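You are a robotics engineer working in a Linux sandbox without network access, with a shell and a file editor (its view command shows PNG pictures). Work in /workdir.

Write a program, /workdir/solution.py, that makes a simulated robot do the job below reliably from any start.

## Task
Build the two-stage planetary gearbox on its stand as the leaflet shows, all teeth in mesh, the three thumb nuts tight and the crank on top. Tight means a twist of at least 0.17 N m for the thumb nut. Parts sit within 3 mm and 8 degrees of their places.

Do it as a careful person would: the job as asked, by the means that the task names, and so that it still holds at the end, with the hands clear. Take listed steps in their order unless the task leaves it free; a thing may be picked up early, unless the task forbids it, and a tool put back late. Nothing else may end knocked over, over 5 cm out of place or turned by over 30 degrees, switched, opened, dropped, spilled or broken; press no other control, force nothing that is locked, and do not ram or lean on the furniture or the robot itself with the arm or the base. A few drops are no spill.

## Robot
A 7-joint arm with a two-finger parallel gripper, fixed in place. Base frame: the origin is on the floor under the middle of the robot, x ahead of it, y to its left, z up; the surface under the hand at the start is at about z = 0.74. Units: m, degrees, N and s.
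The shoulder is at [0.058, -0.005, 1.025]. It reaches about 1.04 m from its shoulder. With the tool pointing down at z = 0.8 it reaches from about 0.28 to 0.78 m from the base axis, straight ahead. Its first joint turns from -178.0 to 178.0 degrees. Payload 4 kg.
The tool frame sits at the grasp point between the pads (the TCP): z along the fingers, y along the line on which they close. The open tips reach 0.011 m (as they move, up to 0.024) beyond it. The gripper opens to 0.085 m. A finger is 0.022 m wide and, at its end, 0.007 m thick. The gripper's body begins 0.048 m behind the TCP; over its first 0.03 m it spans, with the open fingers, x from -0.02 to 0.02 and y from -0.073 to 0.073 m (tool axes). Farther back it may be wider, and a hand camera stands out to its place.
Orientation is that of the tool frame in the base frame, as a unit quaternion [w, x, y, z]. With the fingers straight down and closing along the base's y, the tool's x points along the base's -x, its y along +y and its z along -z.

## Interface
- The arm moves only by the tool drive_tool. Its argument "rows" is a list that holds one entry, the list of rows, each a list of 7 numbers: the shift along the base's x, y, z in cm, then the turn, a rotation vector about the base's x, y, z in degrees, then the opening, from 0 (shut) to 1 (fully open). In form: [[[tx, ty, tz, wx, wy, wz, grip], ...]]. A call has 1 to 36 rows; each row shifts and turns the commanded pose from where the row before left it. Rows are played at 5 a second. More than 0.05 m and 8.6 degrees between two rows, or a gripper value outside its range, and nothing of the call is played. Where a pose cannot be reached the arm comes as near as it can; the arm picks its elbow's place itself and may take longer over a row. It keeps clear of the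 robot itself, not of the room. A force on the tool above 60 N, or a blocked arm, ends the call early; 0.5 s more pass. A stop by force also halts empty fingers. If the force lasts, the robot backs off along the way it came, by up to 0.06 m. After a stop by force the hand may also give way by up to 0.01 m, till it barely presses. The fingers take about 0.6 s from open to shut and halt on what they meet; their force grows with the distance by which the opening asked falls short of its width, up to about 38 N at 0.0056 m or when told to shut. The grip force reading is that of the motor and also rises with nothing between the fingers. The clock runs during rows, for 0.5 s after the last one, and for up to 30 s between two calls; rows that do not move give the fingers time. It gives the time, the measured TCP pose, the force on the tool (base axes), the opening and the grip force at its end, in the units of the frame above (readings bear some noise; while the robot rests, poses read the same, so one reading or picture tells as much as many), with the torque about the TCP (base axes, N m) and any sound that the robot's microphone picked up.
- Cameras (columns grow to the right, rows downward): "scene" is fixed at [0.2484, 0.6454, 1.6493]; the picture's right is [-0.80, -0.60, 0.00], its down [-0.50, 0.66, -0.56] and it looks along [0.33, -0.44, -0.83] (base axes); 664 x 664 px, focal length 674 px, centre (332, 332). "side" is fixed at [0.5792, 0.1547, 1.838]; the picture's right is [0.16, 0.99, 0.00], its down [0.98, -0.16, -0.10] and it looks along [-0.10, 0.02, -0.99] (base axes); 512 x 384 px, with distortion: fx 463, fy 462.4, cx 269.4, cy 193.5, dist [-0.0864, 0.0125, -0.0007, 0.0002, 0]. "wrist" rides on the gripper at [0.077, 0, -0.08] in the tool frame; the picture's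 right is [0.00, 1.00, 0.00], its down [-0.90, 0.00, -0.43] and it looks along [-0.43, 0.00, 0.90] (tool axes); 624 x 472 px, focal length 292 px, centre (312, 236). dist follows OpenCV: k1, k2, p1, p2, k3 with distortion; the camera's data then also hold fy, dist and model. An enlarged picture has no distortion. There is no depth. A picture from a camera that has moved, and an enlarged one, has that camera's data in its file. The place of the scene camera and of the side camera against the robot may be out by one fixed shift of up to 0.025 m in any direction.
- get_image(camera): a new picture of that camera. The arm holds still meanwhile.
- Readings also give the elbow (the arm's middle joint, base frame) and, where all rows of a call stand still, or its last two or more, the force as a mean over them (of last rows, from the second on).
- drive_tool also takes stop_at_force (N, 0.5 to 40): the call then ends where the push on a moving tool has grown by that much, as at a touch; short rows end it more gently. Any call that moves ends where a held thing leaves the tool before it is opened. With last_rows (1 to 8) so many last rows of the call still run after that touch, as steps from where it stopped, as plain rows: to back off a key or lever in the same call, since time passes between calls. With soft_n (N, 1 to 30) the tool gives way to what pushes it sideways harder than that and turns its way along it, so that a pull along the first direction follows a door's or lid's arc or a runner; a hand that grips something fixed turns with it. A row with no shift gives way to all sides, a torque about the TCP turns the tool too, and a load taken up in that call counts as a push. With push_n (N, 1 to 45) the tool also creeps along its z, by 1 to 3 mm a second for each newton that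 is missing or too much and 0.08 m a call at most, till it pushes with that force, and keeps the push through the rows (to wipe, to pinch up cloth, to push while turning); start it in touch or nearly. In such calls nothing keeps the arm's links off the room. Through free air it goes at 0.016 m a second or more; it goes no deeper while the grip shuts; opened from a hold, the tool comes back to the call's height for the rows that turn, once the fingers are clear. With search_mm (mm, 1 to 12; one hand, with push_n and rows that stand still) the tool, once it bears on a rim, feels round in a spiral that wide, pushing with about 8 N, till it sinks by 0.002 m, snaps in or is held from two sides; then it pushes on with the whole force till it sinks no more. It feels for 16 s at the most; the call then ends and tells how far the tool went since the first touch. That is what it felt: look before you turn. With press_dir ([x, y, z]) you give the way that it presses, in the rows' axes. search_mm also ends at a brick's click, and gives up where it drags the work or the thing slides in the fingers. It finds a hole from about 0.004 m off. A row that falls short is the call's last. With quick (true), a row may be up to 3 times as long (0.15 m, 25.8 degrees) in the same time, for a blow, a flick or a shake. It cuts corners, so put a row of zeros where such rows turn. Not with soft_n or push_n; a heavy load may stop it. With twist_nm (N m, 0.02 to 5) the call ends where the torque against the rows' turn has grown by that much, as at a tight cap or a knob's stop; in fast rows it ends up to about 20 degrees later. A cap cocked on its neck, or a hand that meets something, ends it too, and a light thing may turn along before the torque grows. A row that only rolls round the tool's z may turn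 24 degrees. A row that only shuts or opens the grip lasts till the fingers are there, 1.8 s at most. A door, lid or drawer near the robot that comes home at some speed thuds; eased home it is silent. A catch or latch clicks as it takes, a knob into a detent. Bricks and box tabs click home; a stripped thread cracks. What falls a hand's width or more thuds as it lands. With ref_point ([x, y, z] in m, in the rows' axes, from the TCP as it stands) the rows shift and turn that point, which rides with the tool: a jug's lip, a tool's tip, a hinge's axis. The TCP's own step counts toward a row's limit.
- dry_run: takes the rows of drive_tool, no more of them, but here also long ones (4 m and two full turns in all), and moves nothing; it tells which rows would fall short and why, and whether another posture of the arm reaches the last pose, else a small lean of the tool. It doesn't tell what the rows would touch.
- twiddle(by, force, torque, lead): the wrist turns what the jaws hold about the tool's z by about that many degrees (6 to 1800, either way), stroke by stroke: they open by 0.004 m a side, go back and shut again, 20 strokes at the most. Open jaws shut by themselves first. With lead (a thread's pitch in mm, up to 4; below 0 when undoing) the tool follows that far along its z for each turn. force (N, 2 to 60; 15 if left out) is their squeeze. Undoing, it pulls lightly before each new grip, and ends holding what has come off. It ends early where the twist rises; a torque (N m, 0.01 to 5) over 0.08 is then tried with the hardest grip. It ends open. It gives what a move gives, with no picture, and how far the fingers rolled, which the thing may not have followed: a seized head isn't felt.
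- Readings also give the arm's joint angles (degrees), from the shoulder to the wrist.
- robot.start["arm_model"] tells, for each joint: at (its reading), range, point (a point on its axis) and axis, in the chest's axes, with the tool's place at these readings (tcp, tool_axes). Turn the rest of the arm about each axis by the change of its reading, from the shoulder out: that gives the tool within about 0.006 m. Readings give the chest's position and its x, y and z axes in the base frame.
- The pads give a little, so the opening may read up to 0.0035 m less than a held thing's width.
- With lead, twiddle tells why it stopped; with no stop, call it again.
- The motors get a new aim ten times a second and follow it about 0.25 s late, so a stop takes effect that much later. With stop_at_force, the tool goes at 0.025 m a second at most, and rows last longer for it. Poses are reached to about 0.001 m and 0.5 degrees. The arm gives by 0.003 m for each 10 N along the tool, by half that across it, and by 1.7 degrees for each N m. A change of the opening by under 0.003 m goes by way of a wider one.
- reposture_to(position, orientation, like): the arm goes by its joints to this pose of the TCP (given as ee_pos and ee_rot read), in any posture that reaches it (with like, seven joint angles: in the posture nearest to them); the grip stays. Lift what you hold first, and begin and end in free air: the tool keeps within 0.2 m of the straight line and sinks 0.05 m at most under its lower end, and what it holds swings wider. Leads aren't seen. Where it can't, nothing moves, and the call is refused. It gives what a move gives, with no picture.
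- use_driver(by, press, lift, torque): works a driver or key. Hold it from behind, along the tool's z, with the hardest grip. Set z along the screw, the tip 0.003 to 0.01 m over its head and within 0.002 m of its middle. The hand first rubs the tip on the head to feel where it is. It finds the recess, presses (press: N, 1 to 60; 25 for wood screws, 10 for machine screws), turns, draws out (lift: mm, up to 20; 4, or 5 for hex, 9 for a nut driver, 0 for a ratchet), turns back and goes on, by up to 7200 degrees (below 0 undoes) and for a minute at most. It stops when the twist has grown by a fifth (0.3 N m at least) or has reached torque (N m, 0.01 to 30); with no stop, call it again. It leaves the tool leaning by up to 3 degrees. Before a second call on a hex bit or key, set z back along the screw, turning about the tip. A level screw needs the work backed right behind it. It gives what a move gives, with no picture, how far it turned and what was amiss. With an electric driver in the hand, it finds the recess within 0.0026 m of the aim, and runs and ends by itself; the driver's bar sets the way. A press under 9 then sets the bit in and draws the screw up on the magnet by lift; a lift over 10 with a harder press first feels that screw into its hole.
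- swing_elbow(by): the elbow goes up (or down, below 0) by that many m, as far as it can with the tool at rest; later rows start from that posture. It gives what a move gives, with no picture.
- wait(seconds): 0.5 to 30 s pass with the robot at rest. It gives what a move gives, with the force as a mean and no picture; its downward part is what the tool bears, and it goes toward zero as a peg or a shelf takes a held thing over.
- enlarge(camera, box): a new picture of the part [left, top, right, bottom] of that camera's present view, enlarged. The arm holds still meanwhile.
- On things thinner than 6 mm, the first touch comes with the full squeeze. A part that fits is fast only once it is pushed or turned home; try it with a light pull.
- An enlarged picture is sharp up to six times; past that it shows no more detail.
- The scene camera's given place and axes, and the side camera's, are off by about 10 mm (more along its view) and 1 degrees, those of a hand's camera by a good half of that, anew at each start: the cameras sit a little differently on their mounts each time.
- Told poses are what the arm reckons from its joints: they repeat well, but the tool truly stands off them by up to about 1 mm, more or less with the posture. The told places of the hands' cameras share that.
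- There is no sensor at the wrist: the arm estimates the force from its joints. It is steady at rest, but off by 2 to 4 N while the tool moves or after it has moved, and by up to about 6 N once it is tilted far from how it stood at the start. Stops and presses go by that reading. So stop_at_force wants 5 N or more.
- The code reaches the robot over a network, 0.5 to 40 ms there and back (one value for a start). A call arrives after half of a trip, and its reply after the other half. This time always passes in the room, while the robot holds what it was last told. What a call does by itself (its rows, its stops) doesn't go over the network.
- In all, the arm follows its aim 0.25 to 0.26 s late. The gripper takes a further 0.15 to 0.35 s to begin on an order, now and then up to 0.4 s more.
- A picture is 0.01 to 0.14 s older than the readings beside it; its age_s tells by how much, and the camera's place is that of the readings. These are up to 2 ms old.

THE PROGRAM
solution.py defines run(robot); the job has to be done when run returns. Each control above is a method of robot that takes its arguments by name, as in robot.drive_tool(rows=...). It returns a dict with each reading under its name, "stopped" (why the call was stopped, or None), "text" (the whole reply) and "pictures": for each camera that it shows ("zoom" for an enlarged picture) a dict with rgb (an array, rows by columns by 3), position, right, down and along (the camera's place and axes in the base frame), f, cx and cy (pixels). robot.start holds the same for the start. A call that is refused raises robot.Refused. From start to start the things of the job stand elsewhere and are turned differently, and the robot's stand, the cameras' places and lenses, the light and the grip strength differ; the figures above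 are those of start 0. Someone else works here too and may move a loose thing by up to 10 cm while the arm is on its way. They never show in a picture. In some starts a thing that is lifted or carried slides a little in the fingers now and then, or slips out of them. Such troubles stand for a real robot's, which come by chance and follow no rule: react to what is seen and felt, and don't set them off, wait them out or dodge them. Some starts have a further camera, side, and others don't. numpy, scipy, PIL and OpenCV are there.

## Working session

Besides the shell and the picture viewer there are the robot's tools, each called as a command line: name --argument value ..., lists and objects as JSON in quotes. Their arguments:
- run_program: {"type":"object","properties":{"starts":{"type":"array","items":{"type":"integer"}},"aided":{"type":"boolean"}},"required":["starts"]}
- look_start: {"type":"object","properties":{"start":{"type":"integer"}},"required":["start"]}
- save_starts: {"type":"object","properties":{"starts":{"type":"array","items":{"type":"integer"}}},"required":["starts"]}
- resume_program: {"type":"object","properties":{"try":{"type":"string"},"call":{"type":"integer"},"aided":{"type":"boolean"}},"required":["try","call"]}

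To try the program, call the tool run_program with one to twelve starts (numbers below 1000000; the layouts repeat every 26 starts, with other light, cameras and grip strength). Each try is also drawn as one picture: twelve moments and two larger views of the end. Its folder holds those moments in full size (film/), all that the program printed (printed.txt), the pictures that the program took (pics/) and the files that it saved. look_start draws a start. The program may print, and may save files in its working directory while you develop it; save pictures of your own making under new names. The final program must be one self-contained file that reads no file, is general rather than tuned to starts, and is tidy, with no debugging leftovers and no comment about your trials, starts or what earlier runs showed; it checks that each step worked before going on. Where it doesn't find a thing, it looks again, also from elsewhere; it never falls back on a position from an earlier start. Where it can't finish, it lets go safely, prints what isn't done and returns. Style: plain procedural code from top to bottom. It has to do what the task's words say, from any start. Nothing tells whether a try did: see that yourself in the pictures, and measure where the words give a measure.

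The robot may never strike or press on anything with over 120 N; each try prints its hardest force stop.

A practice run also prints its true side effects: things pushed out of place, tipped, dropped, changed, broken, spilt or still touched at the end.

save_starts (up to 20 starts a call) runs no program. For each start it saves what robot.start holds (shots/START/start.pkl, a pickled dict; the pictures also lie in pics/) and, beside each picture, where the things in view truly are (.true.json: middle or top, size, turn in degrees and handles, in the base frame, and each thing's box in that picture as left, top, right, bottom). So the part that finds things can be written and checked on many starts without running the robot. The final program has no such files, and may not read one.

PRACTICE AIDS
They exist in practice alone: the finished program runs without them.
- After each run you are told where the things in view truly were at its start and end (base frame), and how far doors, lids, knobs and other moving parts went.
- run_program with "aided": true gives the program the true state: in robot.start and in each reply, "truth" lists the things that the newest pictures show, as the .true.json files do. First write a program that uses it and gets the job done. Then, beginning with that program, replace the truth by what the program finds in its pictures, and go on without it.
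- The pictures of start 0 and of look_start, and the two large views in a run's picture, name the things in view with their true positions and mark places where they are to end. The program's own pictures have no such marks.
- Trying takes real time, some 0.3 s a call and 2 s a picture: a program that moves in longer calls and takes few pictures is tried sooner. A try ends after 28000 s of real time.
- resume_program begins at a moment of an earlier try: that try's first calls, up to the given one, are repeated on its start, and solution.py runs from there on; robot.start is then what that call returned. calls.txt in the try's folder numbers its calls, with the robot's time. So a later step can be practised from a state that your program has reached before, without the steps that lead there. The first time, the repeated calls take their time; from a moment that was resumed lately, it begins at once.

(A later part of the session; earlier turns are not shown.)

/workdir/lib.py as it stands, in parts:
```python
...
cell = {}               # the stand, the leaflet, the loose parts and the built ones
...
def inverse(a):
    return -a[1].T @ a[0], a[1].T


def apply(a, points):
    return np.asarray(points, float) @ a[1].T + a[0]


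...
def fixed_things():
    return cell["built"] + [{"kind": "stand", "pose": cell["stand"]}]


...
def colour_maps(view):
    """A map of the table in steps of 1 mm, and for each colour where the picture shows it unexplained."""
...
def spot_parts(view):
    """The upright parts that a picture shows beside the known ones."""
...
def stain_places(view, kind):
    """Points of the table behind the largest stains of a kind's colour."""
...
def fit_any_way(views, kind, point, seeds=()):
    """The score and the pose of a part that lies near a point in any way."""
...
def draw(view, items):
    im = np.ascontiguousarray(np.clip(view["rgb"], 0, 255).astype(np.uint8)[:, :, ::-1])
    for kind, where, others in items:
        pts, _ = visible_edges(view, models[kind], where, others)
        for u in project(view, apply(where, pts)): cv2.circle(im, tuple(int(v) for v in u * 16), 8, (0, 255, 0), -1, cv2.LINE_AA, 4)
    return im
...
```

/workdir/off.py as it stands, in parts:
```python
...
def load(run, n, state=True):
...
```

```bash
cd /workdir && export OMP_NUM_THREADS=1 OPENBLAS_NUM_THREADS=1 && for s in 27 28 30 34 9; do grep -E "DROPPED|LOST|PICK" runs/012_start$s/log.txt | tail -4; done; ls runs/011_start*/log.txt; grep -E "DROPPED|LOST" runs/011_start*/log.txt runs/012_start*/log.txt | head -30
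```

```text
[464 757.9] PICK nut [-107.89 -303.29  -22.88] tilt 0 gap 34.5 room 34.83 cost 0.02
[486 964.5] PICK nut [-145.75  -91.39  -23.07] tilt 0 gap 34.5 room 27.64 cost 3.18
[493 975.5] LOST nut 0.0 [384.5 210.5 828.9]
[493 975.5] DROPPED nut [-144.69  -90.36   37.17]
[48 94.4] PICK carrier [-175.51 -336.81  -22.96] tilt 0 gap 24 room 30.79 cost 0.51
[62 121.3] PICK ring [   6.17 -231.69  -22.8 ] tilt 0 gap 24.6 room 30.97 cost 1.38
[70 134.8] LOST ring 0.0 [ 615.8 -111.   823.2]
[70 134.8] DROPPED ring [   5.06 -230.76   35.96]
[136 238.5] PICK spacer [-98.4  256.98 -22.95] tilt 0 gap 25 room 35.34 cost 0.27
[152 264.8] PICK spacer [-128.   -149.44  -22.99] tilt 0 gap 25 room 33.0 cost 0.33
[165 287.8] LOST spacer 0.0 [561.6 220.3 797.1]
[165 287.8] DROPPED spacer [ -0.67 149.35   6.69]
[44 89.8] PICK carrier [-125.75 -234.05  -23.21] tilt 0 gap 24 room 30.54 cost 1.86
[60 120.5] PICK ring [   0.67 -185.3   -22.73] tilt 0 gap 24.6 room 31.05 cost 1.4
[68 133.4] LOST ring 4.5 [517.  -65.9 825.5]
[68 133.4] DROPPED ring [   0.89 -184.99   36.97]
[44 84.8] PICK carrier [-105.46  184.56  -23.01] tilt 0 gap 24 room 30.74 cost 2.73
[57 107.8] LOST carrier 0.0 [589.6  21.1 838.2]
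[57 107.8] DROPPED carrier [ 0.2   0.4  50.18]
runs/011_start0/log.txt
runs/011_start1/log.txt
runs/011_start2/log.txt
runs/011_start3/log.txt
runs/011_start4/log.txt
runs/011_start5/log.txt
runs/011_start0/log.txt:[75 133.4] LOST planet 0.0 [ 676.1 -182.   777.1]
runs/011_start2/log.txt:[110 190.6] LOST planet 0.0 [ 753.1 -134.2  777. ]
runs/011_start2/log.txt:[148 249.0] LOST sun 0.0 [614.1 163.3 904.4]
runs/011_start3/log.txt:[129 223.1] LOST sun 0.0 [ 678.8 -329.8  788.1]
runs/012_start27/log.txt:[493 975.5] LOST nut 0.0 [384.5 210.5 828.9]
runs/012_start27/log.txt:[493 975.5] DROPPED nut [-144.69  -90.36   37.17]
runs/012_start28/log.txt:[70 134.8] LOST ring 0.0 [ 615.8 -111.   823.2]
runs/012_start28/log.txt:[70 134.8] DROPPED ring [   5.06 -230.76   35.96]
runs/012_start30/log.txt:[165 287.8] LOST spacer 0.0 [561.6 220.3 797.1]
runs/012_start30/log.txt:[165 287.8] DROPPED spacer [ -0.67 149.35   6.69]
runs/012_start34/log.txt:[68 133.4] LOST ring 4.5 [517.  -65.9 825.5]
runs/012_start34/log.txt:[68 133.4] DROPPED ring [   0.89 -184.99   36.97]
runs/012_start7/log.txt:[295 480.4] LOST planet 0.0 [569.6 436.9 785.3]
runs/012_start8/log.txt:[92 165.5] LOST planet 0.0 [ 394.5 -247.6  775.3]
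runs/012_start9/log.txt:[57 107.8] LOST carrier 0.0 [589.6  21.1 838.2]
runs/012_start9/log.txt:[57 107.8] DROPPED carrier [ 0.2   0.4  50.18]
```

```bash
cd /workdir && export OMP_NUM_THREADS=1 OPENBLAS_NUM_THREADS=1 && cat > t7.py <<'E'
from off import *
import sys,time
cases={'9':('carrier',[60,62,64,66]),'27':('nut',[496,498,500,502]),'28':('ring',[73,75,77,79]),'30':('spacer',[168,170,172,174]),'34':('ring',[71,73,75,77])}
lib.VERBOSE=True
for s in sys.argv[1:]:
    kind,ns=cases[s]; run=f'runs/012_start{s}'
    V=[load(run,n) for n in ns]
    t=time.time()
    colour_maps(V[0])
    pl=stain_places(V[0],kind)
    print(s,kind,'places',[apply(inverse(cell['stand']),p) for p in pl],'spotted',[(p['kind'],apply(inverse(cell['stand']),p['pose'][0])) for p in spot_parts(V[0])],round(time.time()-t,1))
    if not pl: continue
    t=time.time()
    score,where=fit_any_way(V[1:],kind,pl[0])
    print('  ->',score,apply(inverse(cell['stand']),where[0]),where[1][:,2],round(time.time()-t,1))
    cv2.imwrite(f'tmp/stray{s}.png',np.hstack([draw(v,[(kind,where,fixed_things())]) for v in V]))
E
timeout 550 python3 t7.py 9 27 28 30 34; cat tmp/t6a.txt
```

```text
9 carrier places [array([ 1.83,  0.2 , 25.3 ]), array([103.76,  84.23, -12.9 ])] spotted [('carrier', array([ 0.39,  0.25, -4.7 ]))] 2.0
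      option 0.98 0.78 [614.39  19.98 769.78] [ 0.01 -0.01 -1.  ]
      option 0.98 0.79 [614.39  19.98 769.75] [ 0.03 -0.   -1.  ]
      option 0.99 0.78 [614.4   19.98 769.77] [ 0.01 -0.01 -1.  ]
      option 0.98 0.78 [614.39  19.98 769.77] [ 0.01 -0.01 -1.  ]
      option 0.99 0.78 [614.39  19.98 769.77] [ 0.01 -0.01 -1.  ]
      option 0.99 0.79 [614.39  19.98 769.77] [ 0.01 -0.01 -1.  ]
      option 0.99 0.79 [614.4   19.98 769.77] [ 0.01 -0.01 -1.  ]
      option 0.98 0.78 [614.39  19.98 769.77] [ 0.01 -0.01 -1.  ]
  -> 0.986270010471344 [0.48 0.27 7.59] [ 0.01 -0.01 -1.  ] 6.4
27 nut places [array([-143.42,  -90.71,  -12.9 ])] spotted [('nut', array([-144.31,  -88.07,  -22.9 ]))] 5.1
      option 0.52 0.88 [388.5  213.48 741.27] [-0.69 -0.1   0.72]
      option 0.52 0.88 [387.98 215.66 742.97] [-0.63 -0.37  0.68]
      option 0.52 0.89 [388.17 211.11 739.14] [-0.64  0.19  0.75]
      option 0.53 0.88 [388.48 213.59 741.26] [-0.68 -0.12  0.72]
      option 0.52 0.88 [387.89 215.8  742.62] [-0.62 -0.39  0.68]
      option 0.54 0.89 [388.46 212.02 739.49] [-0.67  0.08  0.74]
      option 0.51 0.88 [387.89 215.45 740.25] [-0.61 -0.33  0.72]
      option 0.53 0.88 [388.03 215.2  741.44] [-0.63 -0.31  0.71]
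  -> 0.5378991365432739 [-140.55  -92.3   -23.08] [-0.67  0.08  0.74] 5.2
28 ring places [array([  49.73, -236.93,  -12.9 ])] spotted [('ring', array([   4.45, -232.96,  -22.9 ]))] 1.8
      option 0.38 0.65 [621.17 -63.6  752.94] [-0.   -0.26  0.97]
      option 0.37 0.61 [620.87 -65.94 756.95] [0.25 0.17 0.96]
      option 0.39 0.69 [620.25 -66.18 754.66] [-0.21 -0.16  0.96]
      option 0.26 0.57 [613.93 -61.48 757.8 ] [-0.4  -0.24  0.88]
      option 0.39 0.66 [620.51 -60.87 754.66] [ 0.25 -0.12  0.96]
      option 0.3 0.64 [615.63 -64.3  757.56] [-0.4   0.26  0.88]
      option 0.29 0.63 [622.35 -60.67 759.55] [-0.03  0.49  0.87]
      option 0.31 0.6 [621.14 -60.66 760.83] [-0.23  0.38  0.9 ]
  -> 0.3880824148654938 [   5.91 -235.66   -7.91] [-0.21 -0.16  0.96] 7.2
30 spacer places [array([-4.76, 70.85, 25.3 ]), array([-14.54, 150.13, -12.9 ])] spotted [('spacer', array([-14.91, 150.07, -22.9 ]))] 2.8
      option 0.26 0.23 [611.1  176.13 809.4 ] [0.82 0.13 0.56]
      option 0.22 0.21 [616.31 175.84 807.97] [0.27 0.17 0.95]
      option 0.27 0.38 [613.06 178.05 802.84] [0.77 0.07 0.63]
      option 0.16 0.22 [625.06 175.95 808.35] [-0.55  0.16  0.82]
      option 0.15 0.22 [627.85 176.78 812.68] [-0.93  0.07  0.36]
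      option 0.43 0.23 [616.93 175.82 805.56] [ 0.93 -0.    0.36]
      option 0.22 0.13 [611.11 176.88 810.88] [ 0.75 -0.07  0.65]
      option 0.16 0.18 [626.89 176.2  813.4 ] [-0.86  0.12  0.49]
  -> 0.2805092 [ 53.47 105.86  43.03] [ 0.93 -0.    0.36] 2.5
34 ring places [array([  46.25, -186.51,  -12.9 ])] spotted [('ring', array([   0.91, -186.41,  -22.9 ]))] 2.0
      option 0.4 0.66 [516.73 -17.74 747.26] [-0.01 -0.22  0.98]
      option 0.45 0.65 [516.13 -16.38 747.05] [ 0.16 -0.08  0.98]
      option 0.43 0.62 [516.48 -19.59 747.22] [-0.15 -0.14  0.98]
      option 0.34 0.56 [513.67 -19.22 759.37] [-0.49 -0.    0.87]
      option 0.31 0.62 [517.89 -18.44 758.81] [ 0.26 -0.42  0.87]
      option 0.35 0.57 [516.41 -19.55 753.3 ] [0.24 0.13 0.96]
      option 0.29 0.57 [517.6  -13.81 761.42] [-0.27  0.4   0.88]
      option 0.34 0.67 [515.19 -15.42 757.5 ] [0.24 0.4  0.88]
  -> 0.45188063383102417 [   1.22 -185.05  -15.11] [ 0.16 -0.08  0.98] 6.6
```

```bash
cd /workdir && python3 - <<'E'
import cv2,numpy as np
ims=[cv2.imread(f'tmp/stray{s}.png') for s in (9,27,28,30,34)]
cv2.imwrite('tmp/m.png',cv2.resize(np.vstack(ims),None,fx=0.7,fy=0.7,interpolation=cv2.INTER_AREA))
E
cat tmp/t6a.txt
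```

```text
(no output)
```

View /workdir/tmp/m.png

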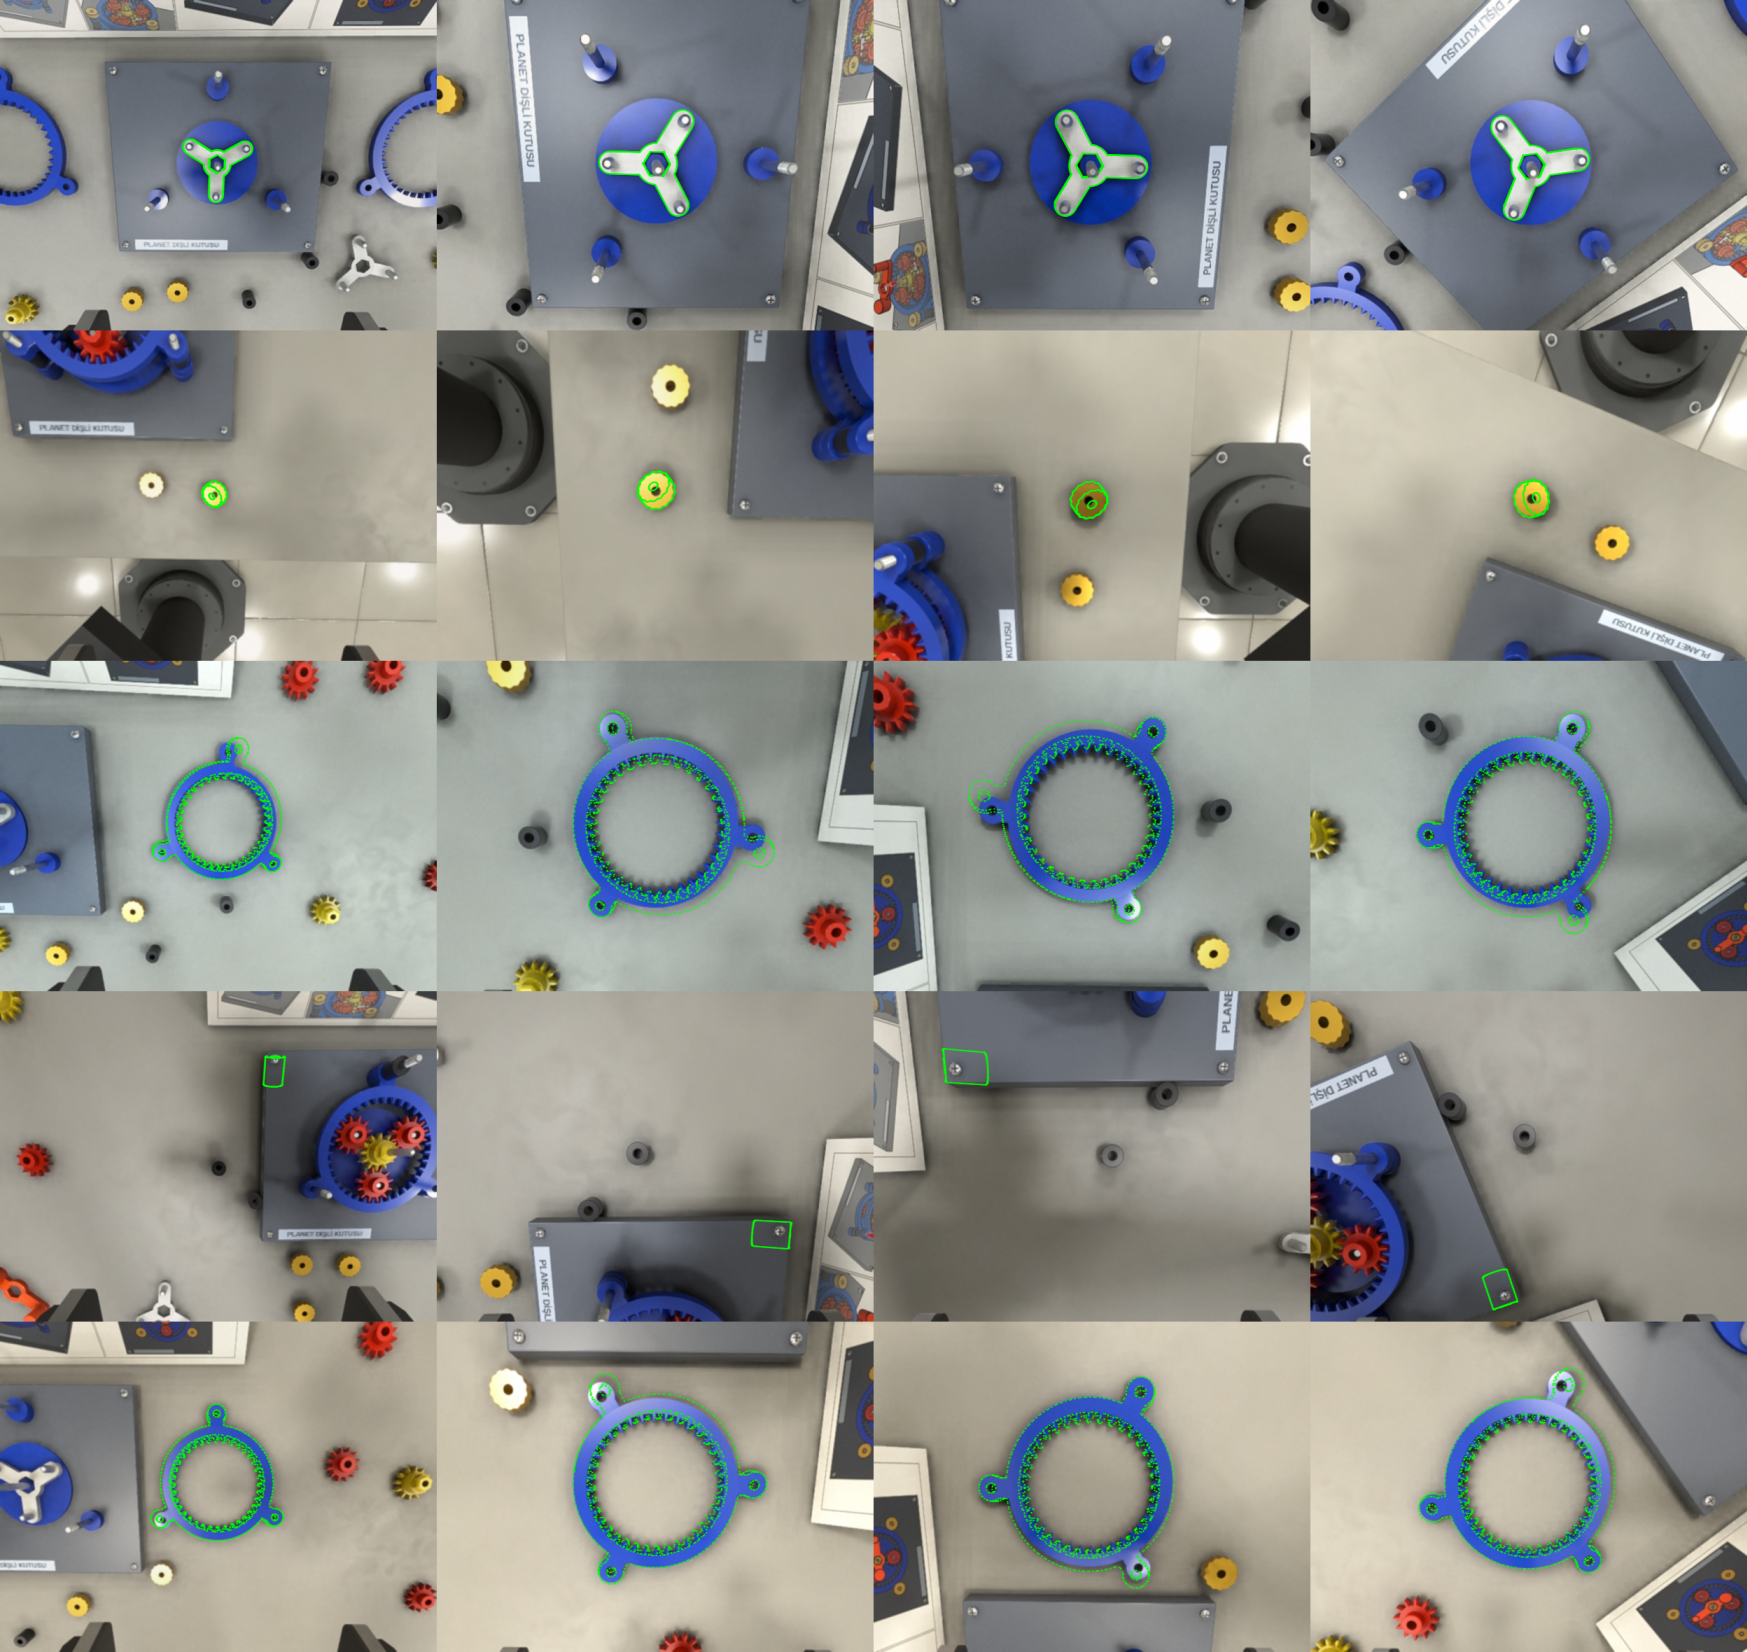

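```bash
cd /workdir && cat tmp/t6a.txt; for s in 6 8 11 7; do echo == $s; grep -E "twiddle|SEATED nut" runs/012_start$s/log.txt | sed -E "s/'by': 1800, 'lead': 1.0, //" | cut -c1-260 | tail -12; done
```

```text
runs/012_start6 done after 8 {'carrier': 2, 'ring': 2, 'planet': 6, 'sun': 2, 'spacer': 3, 'nut': 3, 'crank': 1} miss [] 18
runs/012_start8 done after 8 {'carrier': 2, 'ring': 2, 'planet': 6, 'sun': 2, 'spacer': 3, 'nut': 3, 'crank': 1} miss [] 23
runs/012_start10 done after 7 {'carrier': 2, 'ring': 2, 'planet': 6, 'sun': 2, 'spacer': 3, 'nut': 3, 'crank': 1} miss [] 19
runs/012_start12 done after 8 {'carrier': 2, 'ring': 2, 'planet': 6, 'sun': 2, 'spacer': 3, 'nut': 3, 'crank': 1} miss [] 25
runs/012_start7 done after 8 {'carrier': 2, 'ring': 2, 'planet': 6, 'sun': 2, 'spacer': 3, 'nut': 3, 'crank': 1} miss [] 23
runs/012_start9 done after 7 {'carrier': 2, 'ring': 2, 'planet': 6, 'sun': 2, 'spacer': 3, 'nut': 3, 'crank': 1} miss [] 31
== 6
[350 741.2]    ! twiddle {'torque': 0.38} fingers rolled: 1020.0 | strokes: 6 [0.5372, -0.1431, 0.843] [-0.2, 1.8, 1.4] 0.04
[351 806.1] SEATED nut 0.78 [-0.13  0.11  4.28] lean 0.19
[354 817.9]    ! twiddle {'torque': 0.38} fingers rolled: 1030.0 | strokes: 6 [0.5369, -0.1431, 0.841] [-0.3, 2.1, 1.3] 0.04
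[355 883.0] SEATED nut 0.83 [-0.07  0.    1.29] lean 0.11
[357 884.7]    ! twiddle {'torque': 0.38} fingers rolled: 130.0 | strokes: 3 | stopped: the twist at the wrist rose to the torque asked for [0.5367, -0.1428, 0.839] [-0.5, 2.0, 2.4] 0.04
[358 910.8] SEATED nut 0.89 [-0.25  0.24  0.34] lean 0.17
[372 932.8]    ! twiddle {'torque': 0.38} fingers rolled: 980.0 | strokes: 6 [0.4538, -0.2256, 0.845] [-1.0, 1.6, 3.9] 0.04
[373 997.2] SEATED nut 0.87 [-0.26 -0.18  4.56] lean 0.14
[376 1009.4]    ! twiddle {'torque': 0.38} fingers rolled: 1030.0 | strokes: 6 [0.4543, -0.2261, 0.8443] [-0.1, 2.2, 0.9] 0.04
[377 1074.8] SEATED nut 0.83 [ 0.14 -0.13  1.28] lean 0.24
[379 1076.5]    ! twiddle {'torque': 0.38} fingers rolled: 181.0 | strokes: 3 | stopped: the twist at the wrist rose to the torque asked for [0.4535, -0.2263, 0.8399] [-1.2, 2.9, 1.6] 0.04
[380 1103.8] SEATED nut 0.91 [-0.33 -0.08  1.18] lean 0.03
== 8
[441 909.9]    ! twiddle {'torque': 0.38} fingers rolled: 840.0 | strokes: 6 [0.4799, 0.2294, 0.8449] [0.2, 1.5, 2.2] 0.04
[442 971.7] SEATED nut 0.89 [0.04 0.3  4.76] lean 0.05
[445 983.7]    ! twiddle {'torque': 0.38} fingers rolled: 1030.0 | strokes: 6 [0.4796, 0.2292, 0.8427] [0.9, 0.8, 2.1] 0.04
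[446 1049.7] SEATED nut 0.92 [0.11 0.41 1.86] lean 0.17
[448 1051.4]    ! twiddle {'torque': 0.38} fingers rolled: 674.0 | strokes: 6 | stopped: it turns too hard, or the strokes slip, at about 0.32 N m [0.4801, 0.2293, 0.8401] [0.2, 1.0, 1.6] 0.04
[449 1123.5] SEATED nut 0.93 [0.18 0.37 1.13] lean 0.34
[466 1146.1]    ! twiddle {'torque': 0.38} fingers rolled: 800.0 | strokes: 5 [0.4803, 0.1112, 0.8453] [0.0, 2.4, 0.5] 0.04
[467 1206.5] SEATED nut 0.89 [0.03 0.06 5.01] lean 0.06
[470 1218.7]    ! twiddle {'torque': 0.38} fingers rolled: 1030.0 | strokes: 6 [0.4798, 0.1115, 0.8425] [-0.1, 0.6, 0.7] 0.04
[471 1284.6] SEATED nut 0.89 [0.2  0.05 2.15] lean 0.03
[473 1286.3]    ! twiddle {'torque': 0.38} fingers rolled: 614.0 | strokes: 6 | stopped: the twist at the wrist rose to the torque asked for [0.4801, 0.1114, 0.841] [0.9, 1.8, 1.2] 0.04
[474 1357.9] SEATED nut 0.87 [-0.21  0.59  0.27] lean 0.05
== 11
[389 634.1]    ! twiddle {'torque': 0.38} fingers rolled: 880.0 | strokes: 6 [0.5826, 0.2704, 0.843] [0.0, -1.3, -1.0] 0.04
[390 696.5] SEATED nut 0.92 [0.13 0.11 4.68] lean 0.05
[393 708.3]    ! twiddle {'torque': 0.38} fingers rolled: 1030.0 | strokes: 6 [0.5825, 0.2699, 0.8403] [0.1, -0.9, -0.5] 0.04
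[394 773.7] SEATED nut 0.94 [0.18 0.28 1.33] lean 0.17
[396 775.2]    ! twiddle {'torque': 0.38} fingers rolled: 424.0 | strokes: 7 | stopped: the twist at the wrist rose to the torque asked for [0.5823, 0.2705, 0.8405] [-1.0, -1.9, -0.3] 0.04
[397 839.8] SEATED nut 0.86 [0.07 0.41 1.18] lean 0.04
[414 863.1]    ! twiddle {'torque': 0.38} fingers rolled: 820.0 | strokes: 6 [0.4807, 0.329, 0.844] [-0.9, -0.5, 0.7] 0.04
[415 923.7] SEATED nut 0.9 [0.24 0.26 4.52] lean 0.06
[418 935.7]    ! twiddle {'torque': 0.38} fingers rolled: 1030.0 | strokes: 6 [0.481, 0.3291, 0.8412] [-2.3, -1.6, -0.3] 0.04
[419 1000.8] SEATED nut 0.92 [-0.22  0.1   1.99] lean 0.16
[421 1002.4]    ! twiddle {'torque': 0.38} fingers rolled: 470.0 | strokes: 6 | stopped: the grip shut on nothing [0.4624, 0.3456, 0.8314] [-1.6, -0.4, -2.6] 0.0
[422 1076.0] SEATED nut 0.0 [-0.22  0.1   9.  ] lean 0.0
== 7
[498 779.7]    ! twiddle {'torque': 0.38} fingers rolled: 880.0 | strokes: 6 [0.6829, 0.2708, 0.8424] [0.2, 0.3, 0.5] 0.04
[499 850.9] SEATED nut 0.9 [ 0.17 -0.02  4.42] lean 0.14
[501 852.5]    ! twiddle {'torque': 0.38} fingers rolled: 720.0 | strokes: 5 [0.6836, 0.2707, 0.8404] [-1.3, 0.9, 0.1] 0.04
[502 911.7] SEATED nut 0.92 [ 0.13 -0.02  2.26] lean 0.15
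[504 913.3]    ! twiddle {'torque': 0.38} fingers rolled: 634.0 | strokes: 7 [0.6831, 0.2711, 0.8384] [-0.4, 0.1, 1.1] 0.04
[505 989.7] SEATED nut 0.93 [0.15 0.52 0.38] lean 0.07
```

```bash
cd /workdir && f=$(grep -l CURVE runs/0*_start*/log.txt | tail -1); echo $f; grep -E "CURVE|twiddle" $f | cut -c1-150 | awk 'NR<=22 || (NR>=34 && NR<=52)'
```

```text
runs/009_start7/log.txt
[391 580.9]    ! twiddle {'by': 1800, 'lead': 1.0, 'torque': 0.25} fingers rolled: 860.0 | strokes: 6 [0.6827, 0.2714, 0.8419] [-1.3, 0.5, 1.7] 0.04
[396 645.9] CURVE base -142.19 [-0.03, -0.15, 0.02] [-1.8, 2.5, 0.8] -24.94
[398 647.1] CURVE 4 -146.17 [0.13, -0.09, -0.03] [-2.2, 1.9, 0.5] -28.85
[400 648.3] CURVE 8 -149.98 [0.16, -0.25, -0.12] [-2.8, 2.0, -0.1] -32.74
[402 649.5] CURVE 12 -153.87 [0.06, -0.27, -0.05] [-2.5, 1.9, -0.3] -36.61
[404 650.7] CURVE 16 -157.99 [-0.01, -0.04, -0.08] [-1.4, 2.1, -0.4] -40.72
[406 652.3] CURVE open -157.99 [-0.03, -0.23, -0.12] -40.66
[407 652.3]    ! twiddle {'by': 1800, 'lead': 1.0, 'torque': 0.25} fingers rolled: 890.0 | strokes: 6 [0.6827, 0.2709, 0.8408] [-1.4, 1.0, -0.2] 0.04
[410 725.4]    ! twiddle {'by': 1800, 'lead': 1.0, 'torque': 0.25} fingers rolled: 399.0 | strokes: 5 | stopped: the twist at the wrist rose to the to
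[415 779.7] CURVE base 34.19 [0.02, -0.29, -0.11] [-1.5, 0.3, 1.1] -36.84
[417 781.0] CURVE 3 31.8 [-0.13, -0.33, 0.24] [-1.1, 0.3, 0.7] -37.32
[419 782.2] CURVE 6 28.82 [0.02, -0.26, 0.16] [-0.6, -0.5, 0.7] -39.45
[421 783.5] CURVE 9 25.88 [-0.08, -0.34, 0.1] [-1.6, 0.3, 1.6] -41.57
[423 784.7] CURVE 12 23.07 [-0.14, -0.31, 0.18] [-0.7, 0.8, 0.6] -43.52
[425 786.7] CURVE 15 19.58 [-0.05, -0.29, 0.12] [-0.1, 0.1, 0.7] -44.35
[427 788.0] CURVE 18 17.02 [0.03, -0.05, 0.09] [0.5, -0.2, 0.8] -44.67
[429 789.2] CURVE 21 13.55 [-0.24, -0.02, 0.07] [0.3, 0.9, -0.7] -44.93
[431 790.5] CURVE 24 10.67 [0.0, -0.05, 0.07] [0.2, 0.4, -0.4] -45.15
[433 791.7] CURVE 27 7.57 [-0.15, -0.02, 0.19] [-0.3, 0.1, -0.9] -45.13
[435 793.0] CURVE 30 4.59 [0.11, -0.07, 0.08] [-0.4, -0.3, -0.8] -45.24
[437 794.3] CURVE 33 1.26 [-0.13, 0.04, 0.0] [0.0, -0.3, -0.6] -45.28
[439 795.5] CURVE 36 -1.6 [-0.12, -0.08, 0.09] [0.2, -0.3, -0.4] -45.25
[463 811.5] CURVE 72 -37.2 [0.06, -0.18, 0.17] [-0.6, -0.4, 1.0] -47.64
[465 813.0] CURVE open -37.81 [0.02, -0.07, -0.05] -47.67
[479 834.8]    ! twiddle {'by': 1800, 'lead': 1.0, 'torque': 0.45} fingers rolled: 950.0 | strokes: 6 [0.5805, 0.2117, 0.8438] [-0.3, 0.6, -0.3] 0.04
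[483 910.3]    ! twiddle {'by': 1800, 'lead': 1.0, 'torque': 0.45} fingers rolled: 1030.0 | strokes: 6 [0.5811, 0.2123, 0.8395] [-0.2, 0.0, 1.1] 0.04
[486 976.5]    ! twiddle {'by': 1800, 'lead': 1.0, 'torque': 0.45} fingers rolled: 244.0 | strokes: 4 | stopped: the twist at the wrist rose to the to
[491 1018.8] CURVE base -4.59 [-0.18, -0.02, 0.15] [0.9, 1.3, 1.0] 23.02
[493 1020.0] CURVE 3 -7.22 [-0.1, -0.1, 0.28] [0.3, 0.0, 3.1] 22.71
[495 1021.2] CURVE 6 -9.98 [-0.13, -0.13, 0.42] [0.5, 0.1, 1.5] 21.96
[497 1022.5] CURVE 9 -13.55 [-0.02, -0.09, 0.12] [-0.9, -0.5, 2.3] 21.47
[499 1023.8] CURVE 12 -16.44 [-0.29, -0.12, 0.22] [0.6, 0.9, 1.1] 21.19
[501 1025.1] CURVE 15 -19.45 [-0.23, -0.19, 0.05] [-0.6, 0.4, 1.9] 20.92
[503 1026.3] CURVE 18 -22.6 [-0.23, -0.21, 0.23] [-0.1, 0.9, 0.5] 20.8
[505 1027.6] CURVE 21 -25.65 [-0.24, -0.18, 0.14] [-0.6, 1.2, 1.3] 20.71
[507 1028.9] CURVE 24 -28.6 [-0.14, -0.2, 0.07] [-1.0, 0.4, 0.6] 20.74
[509 1030.1] CURVE 27 -31.69 [-0.14, -0.16, -0.05] [-0.4, 0.1, 0.5] 20.67
[511 1031.3] CURVE 30 -34.55 [-0.31, -0.18, 0.0] [-0.8, 1.0, 0.4] 20.67
[513 1032.6] CURVE 33 -37.2 [-0.31, -0.29, 0.09] [-1.4, 1.0, 0.7] 20.41
[515 1033.9] CURVE 36 -40.24 [-0.33, -0.32, 0.11] [-2.3, 1.4, 1.5] 20.09
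[517 1035.1] CURVE 39 -43.07 [-0.38, -0.21, 0.14] [-1.9, 2.0, 1.7] 19.68
```

```bash
cd /workdir && for k in carrier crank sun ring; do echo -n "$k: "; grep -hA3 "SEATED $k" runs/01[12]_start*/log.txt | grep turned | awk '{printf "%s/%s ", $4, $5}'; echo; done; for k in carrier crank sun ring planet spacer; do echo -n "$k h/lean: "; grep -h "SEATED $k" runs/01[12]_start*/log.txt | tr -d '[]' | awk '{printf "%s:%s/%s ", $5, $8, $10}' | cut -c1-700; echo; done
```

```text
carrier: 0.09/0.09 0.13/0.13 0.05/0.05 -0.21/-0.21 -0.18/-0.18 0.1/0.1 -0.98/-0.98 -0.07/-0.07 1.01/1.01 0.01/0.01 0.47/0.47 0.12/0.12 -0.26/-0.26 0.14/0.14 0.33/0.33 -0.08/-0.08 0.35/0.35 -0.16/-0.16 -0.07/-0.07 -0.06/-0.06 0.4/0.4 -0.01/-0.01 -0.07/-0.07 -0.52/-0.52 -0.01/-0.01 1.13/1.13 -0.19/-0.19 0.67/0.67 
crank: 0.14/-0.91 -0.5/-3.39 -0.76/-0.16 0.18/1.26 0.16/0.8 1.06/0.36 0.73/0.2 -0.77/-0.24 
sun: 0.36/0.04 -0.22/-0.91 -0.2/-0.98 -0.51/-3.39 -0.88/-0.27 1.03/0.27 -0.63/-0.16 0.4/0.09 0.37/1.26 -0.39/-0.89 -0.5/-2.1 0.54/0.85 0.33/0.8 0.28/7.38 0.68/0.22 0.05/-0.54 0.15/-0.42 1.31/0.36 -0.13/-0.62 0.65/0.2 0.83/0.21 0.23/1.42 0.55/0.67 -0.95/-0.24 
ring: -0.09/0.09 0.43/0.13 0.3/0.05 0.03/-0.21 0.02/-0.18 0.31/0.1 -0.04/-0.07 -0.16/1.01 -0.19/0.01 -0.13/0.47 -0.11/0.12 -0.1/-0.26 -0.02/0.14 0.07/0.33 0.15/-0.08 0.01/0.35 -0.21/-0.07 -0.02/-0.06 -0.01/0.4 0.17/-0.07 0.02/-0.52 -0.04/-0.01 0.29/1.13 -0.04/-0.19 -0.09/0.67 
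carrier h/lean: 0.94:0.51/0.03 0.97:1.74/0.06 0.96:0.52/0.04 0.97:0.18/0.06 0.96:1.35/0.01 0.97:0.59/0.05 0.93:1.35/0.13 0.96:0.48/0.06 0.98:1.44/0.13 0.98:0.27/0.01 0.96:1.49/0.03 0.97:0.33/0.11 0.98:1.22/0.1 0.96:0.06/0.12 0.98:1.14/0.07 0.94:0.52/0.07 0.97:1.36/0.08 0.95:0.26/0.03 0.97:0.14/0.06 0.95:0.38/0.13 0.95:1.18/0.11 0.95:0.55/0.05 0.98:0.18/0.09 0.96:1.42/0.12 0.95:0.32/0.12 0.97:1.54/0.17 0.97:0.22/0.23 0.97:1.38/0.14 

crank h/lean: 0.89:1.96/0.18 0.9:1.94/0.14 0.86:2.06/0.11 0.88:2.06/0.2 0.89:1.69/0.1 0.89:1.74/0.21 0.88:1.7/0.3 0.85:2.04/0.34 

sun h/lean: 0.84:0.66/0.13 0.88:0.81/0.22 0.85:0.51/0.07 0.89:1.23/0.09 0.85:0.93/0.09 0.88:0.82/0.04 0.88:1.47/0.1 0.81:1.19/0.09 0.84:1.5/0.06 0.86:0.49/0.11 0.87:1.13/0.16 0.89:0.7/0.03 0.9:0.97/0.11 0.86:0.95/0.08 0.85:0.92/0.14 0.88:0.84/0.07 0.88:0.83/0.14 0.88:0.79/0.18 0.87:0.57/0.13 0.84:1.13/0.07 0.89:0.85/0.14 0.87:1.31/0.17 0.87:0.54/0.23 0.89:1.23/0.3 

ring h/lean: 0.94:0.29/0.03 0.92:0.7/0.12 0.94:0.46/0.09 0.94:0.31/0.1 0.95:0.74/0.11 0.91:0.3/0.08 0.95:0.4/0.1 0.92:0.47/0.19 0.93:0.34/0.07 0.92:0.65/0.1 0.94:0.22/0.1 0.94:0.53/0.15 0.95:0.31/0.11 0.94:0.73/0.13 0.93:0.31/0.04 0.92:0.67/0.16 0.94:0.25/0.12 0.94:0.39/0.03 0.92:1.87/0.06 0.95:0.22/0.1 0.91:0.43/0.16 0.96:0.38/0.06 0.91:0.6/0.07 0.93:0.29/0.19 0.94:0.6/0.16 

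planet h/lean: 0.86:0.15/0.26 0.88:0.81/0.2 0.82:-0.14/0.09 0.68:0.08/0.5 0.89:1.4/0.19 0.82:1.55/0.17 0.82:0.32/0.14 0.87:1.01/0.1 0.82:0.2/0.07 0.84:0.81/0.08 0.86:0.74/0.02 0.82:0.05/0.05 0.92:1.44/0.4 0.9:1.35/0.06 0.89:1.82/0.06 0.83:0.01/0.08 0.9:0.96/0.18 0.88:0.34/0.17 0.87:0.24/0.13 0.89:0.88/0.18 0.8:0.15/0.09 0.83:0.85/0.46 0.88:1.27/0.08 0.84:1.46/0.02 0.89:0.79/0.19 0.85:1.14/0.07 0.8:0.24/0.06 0.82:1.16/0.38 0.86:1.62/0.07 0.8:0.93/0.08 0.87:0.29/0.14 0.87:0.51/0.13 0.86:0.28/0.11 0.85:1.05/0.54 0.89:1.83/0.09 0.86:1.71/0.08 0.88:0.27/0.04 0.9:0.49/0.04 0.86:0.11/0.06 0.86:0.52/0.67 0.91:1.4/0.07 0.87:1.31/0.06 0.8:0.03/0.11 0.84:0.9/0.11 0.82:0.12/0.07 0.82:1.89/0.06 0.84:1.6/0.08 0.82:1.3/0

spacer h/lean: 0.79:0.9/0.1 0.85:1.38/0.06 0.85:-0.2/0.23 0.84:1.13/0.04 0.89:0.5/0.19 0.84:0.78/0.21 0.92:1.04/0.19 0.85:0.36/0.14 0.77:0.16/0.12 0.88:1.27/0.03 0.83:0.44/0.16 0.82:0.66/0.18 0.75:0.9/0.13 0.82:0.35/0.09 0.87:-0.09/0.21 0.82:0.43/0.05 0.87:1.85/0.2 0.78:0.27/0.2 0.86:1.9/0.05 0.92:1.47/0.02 0.86:0.82/0.14 0.81:0.95/0.07 0.74:0.04/0.12 0.93:1.53/0.19 0.8:1.58/0.13 0.87:0.82/0.18 0.91:0.75/0.17 0.84:0.79/0.04 0.86:0.74/0.18 0.86:-0.21/0.21 0.81:0.28/0.13 0.81:1.78/0.18 0.89:1.87/0.22 0.8:0.61/0.11 0.83:1.09/0.13 0.79:1.23/0.21 0.85:0.94/0.04 
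```

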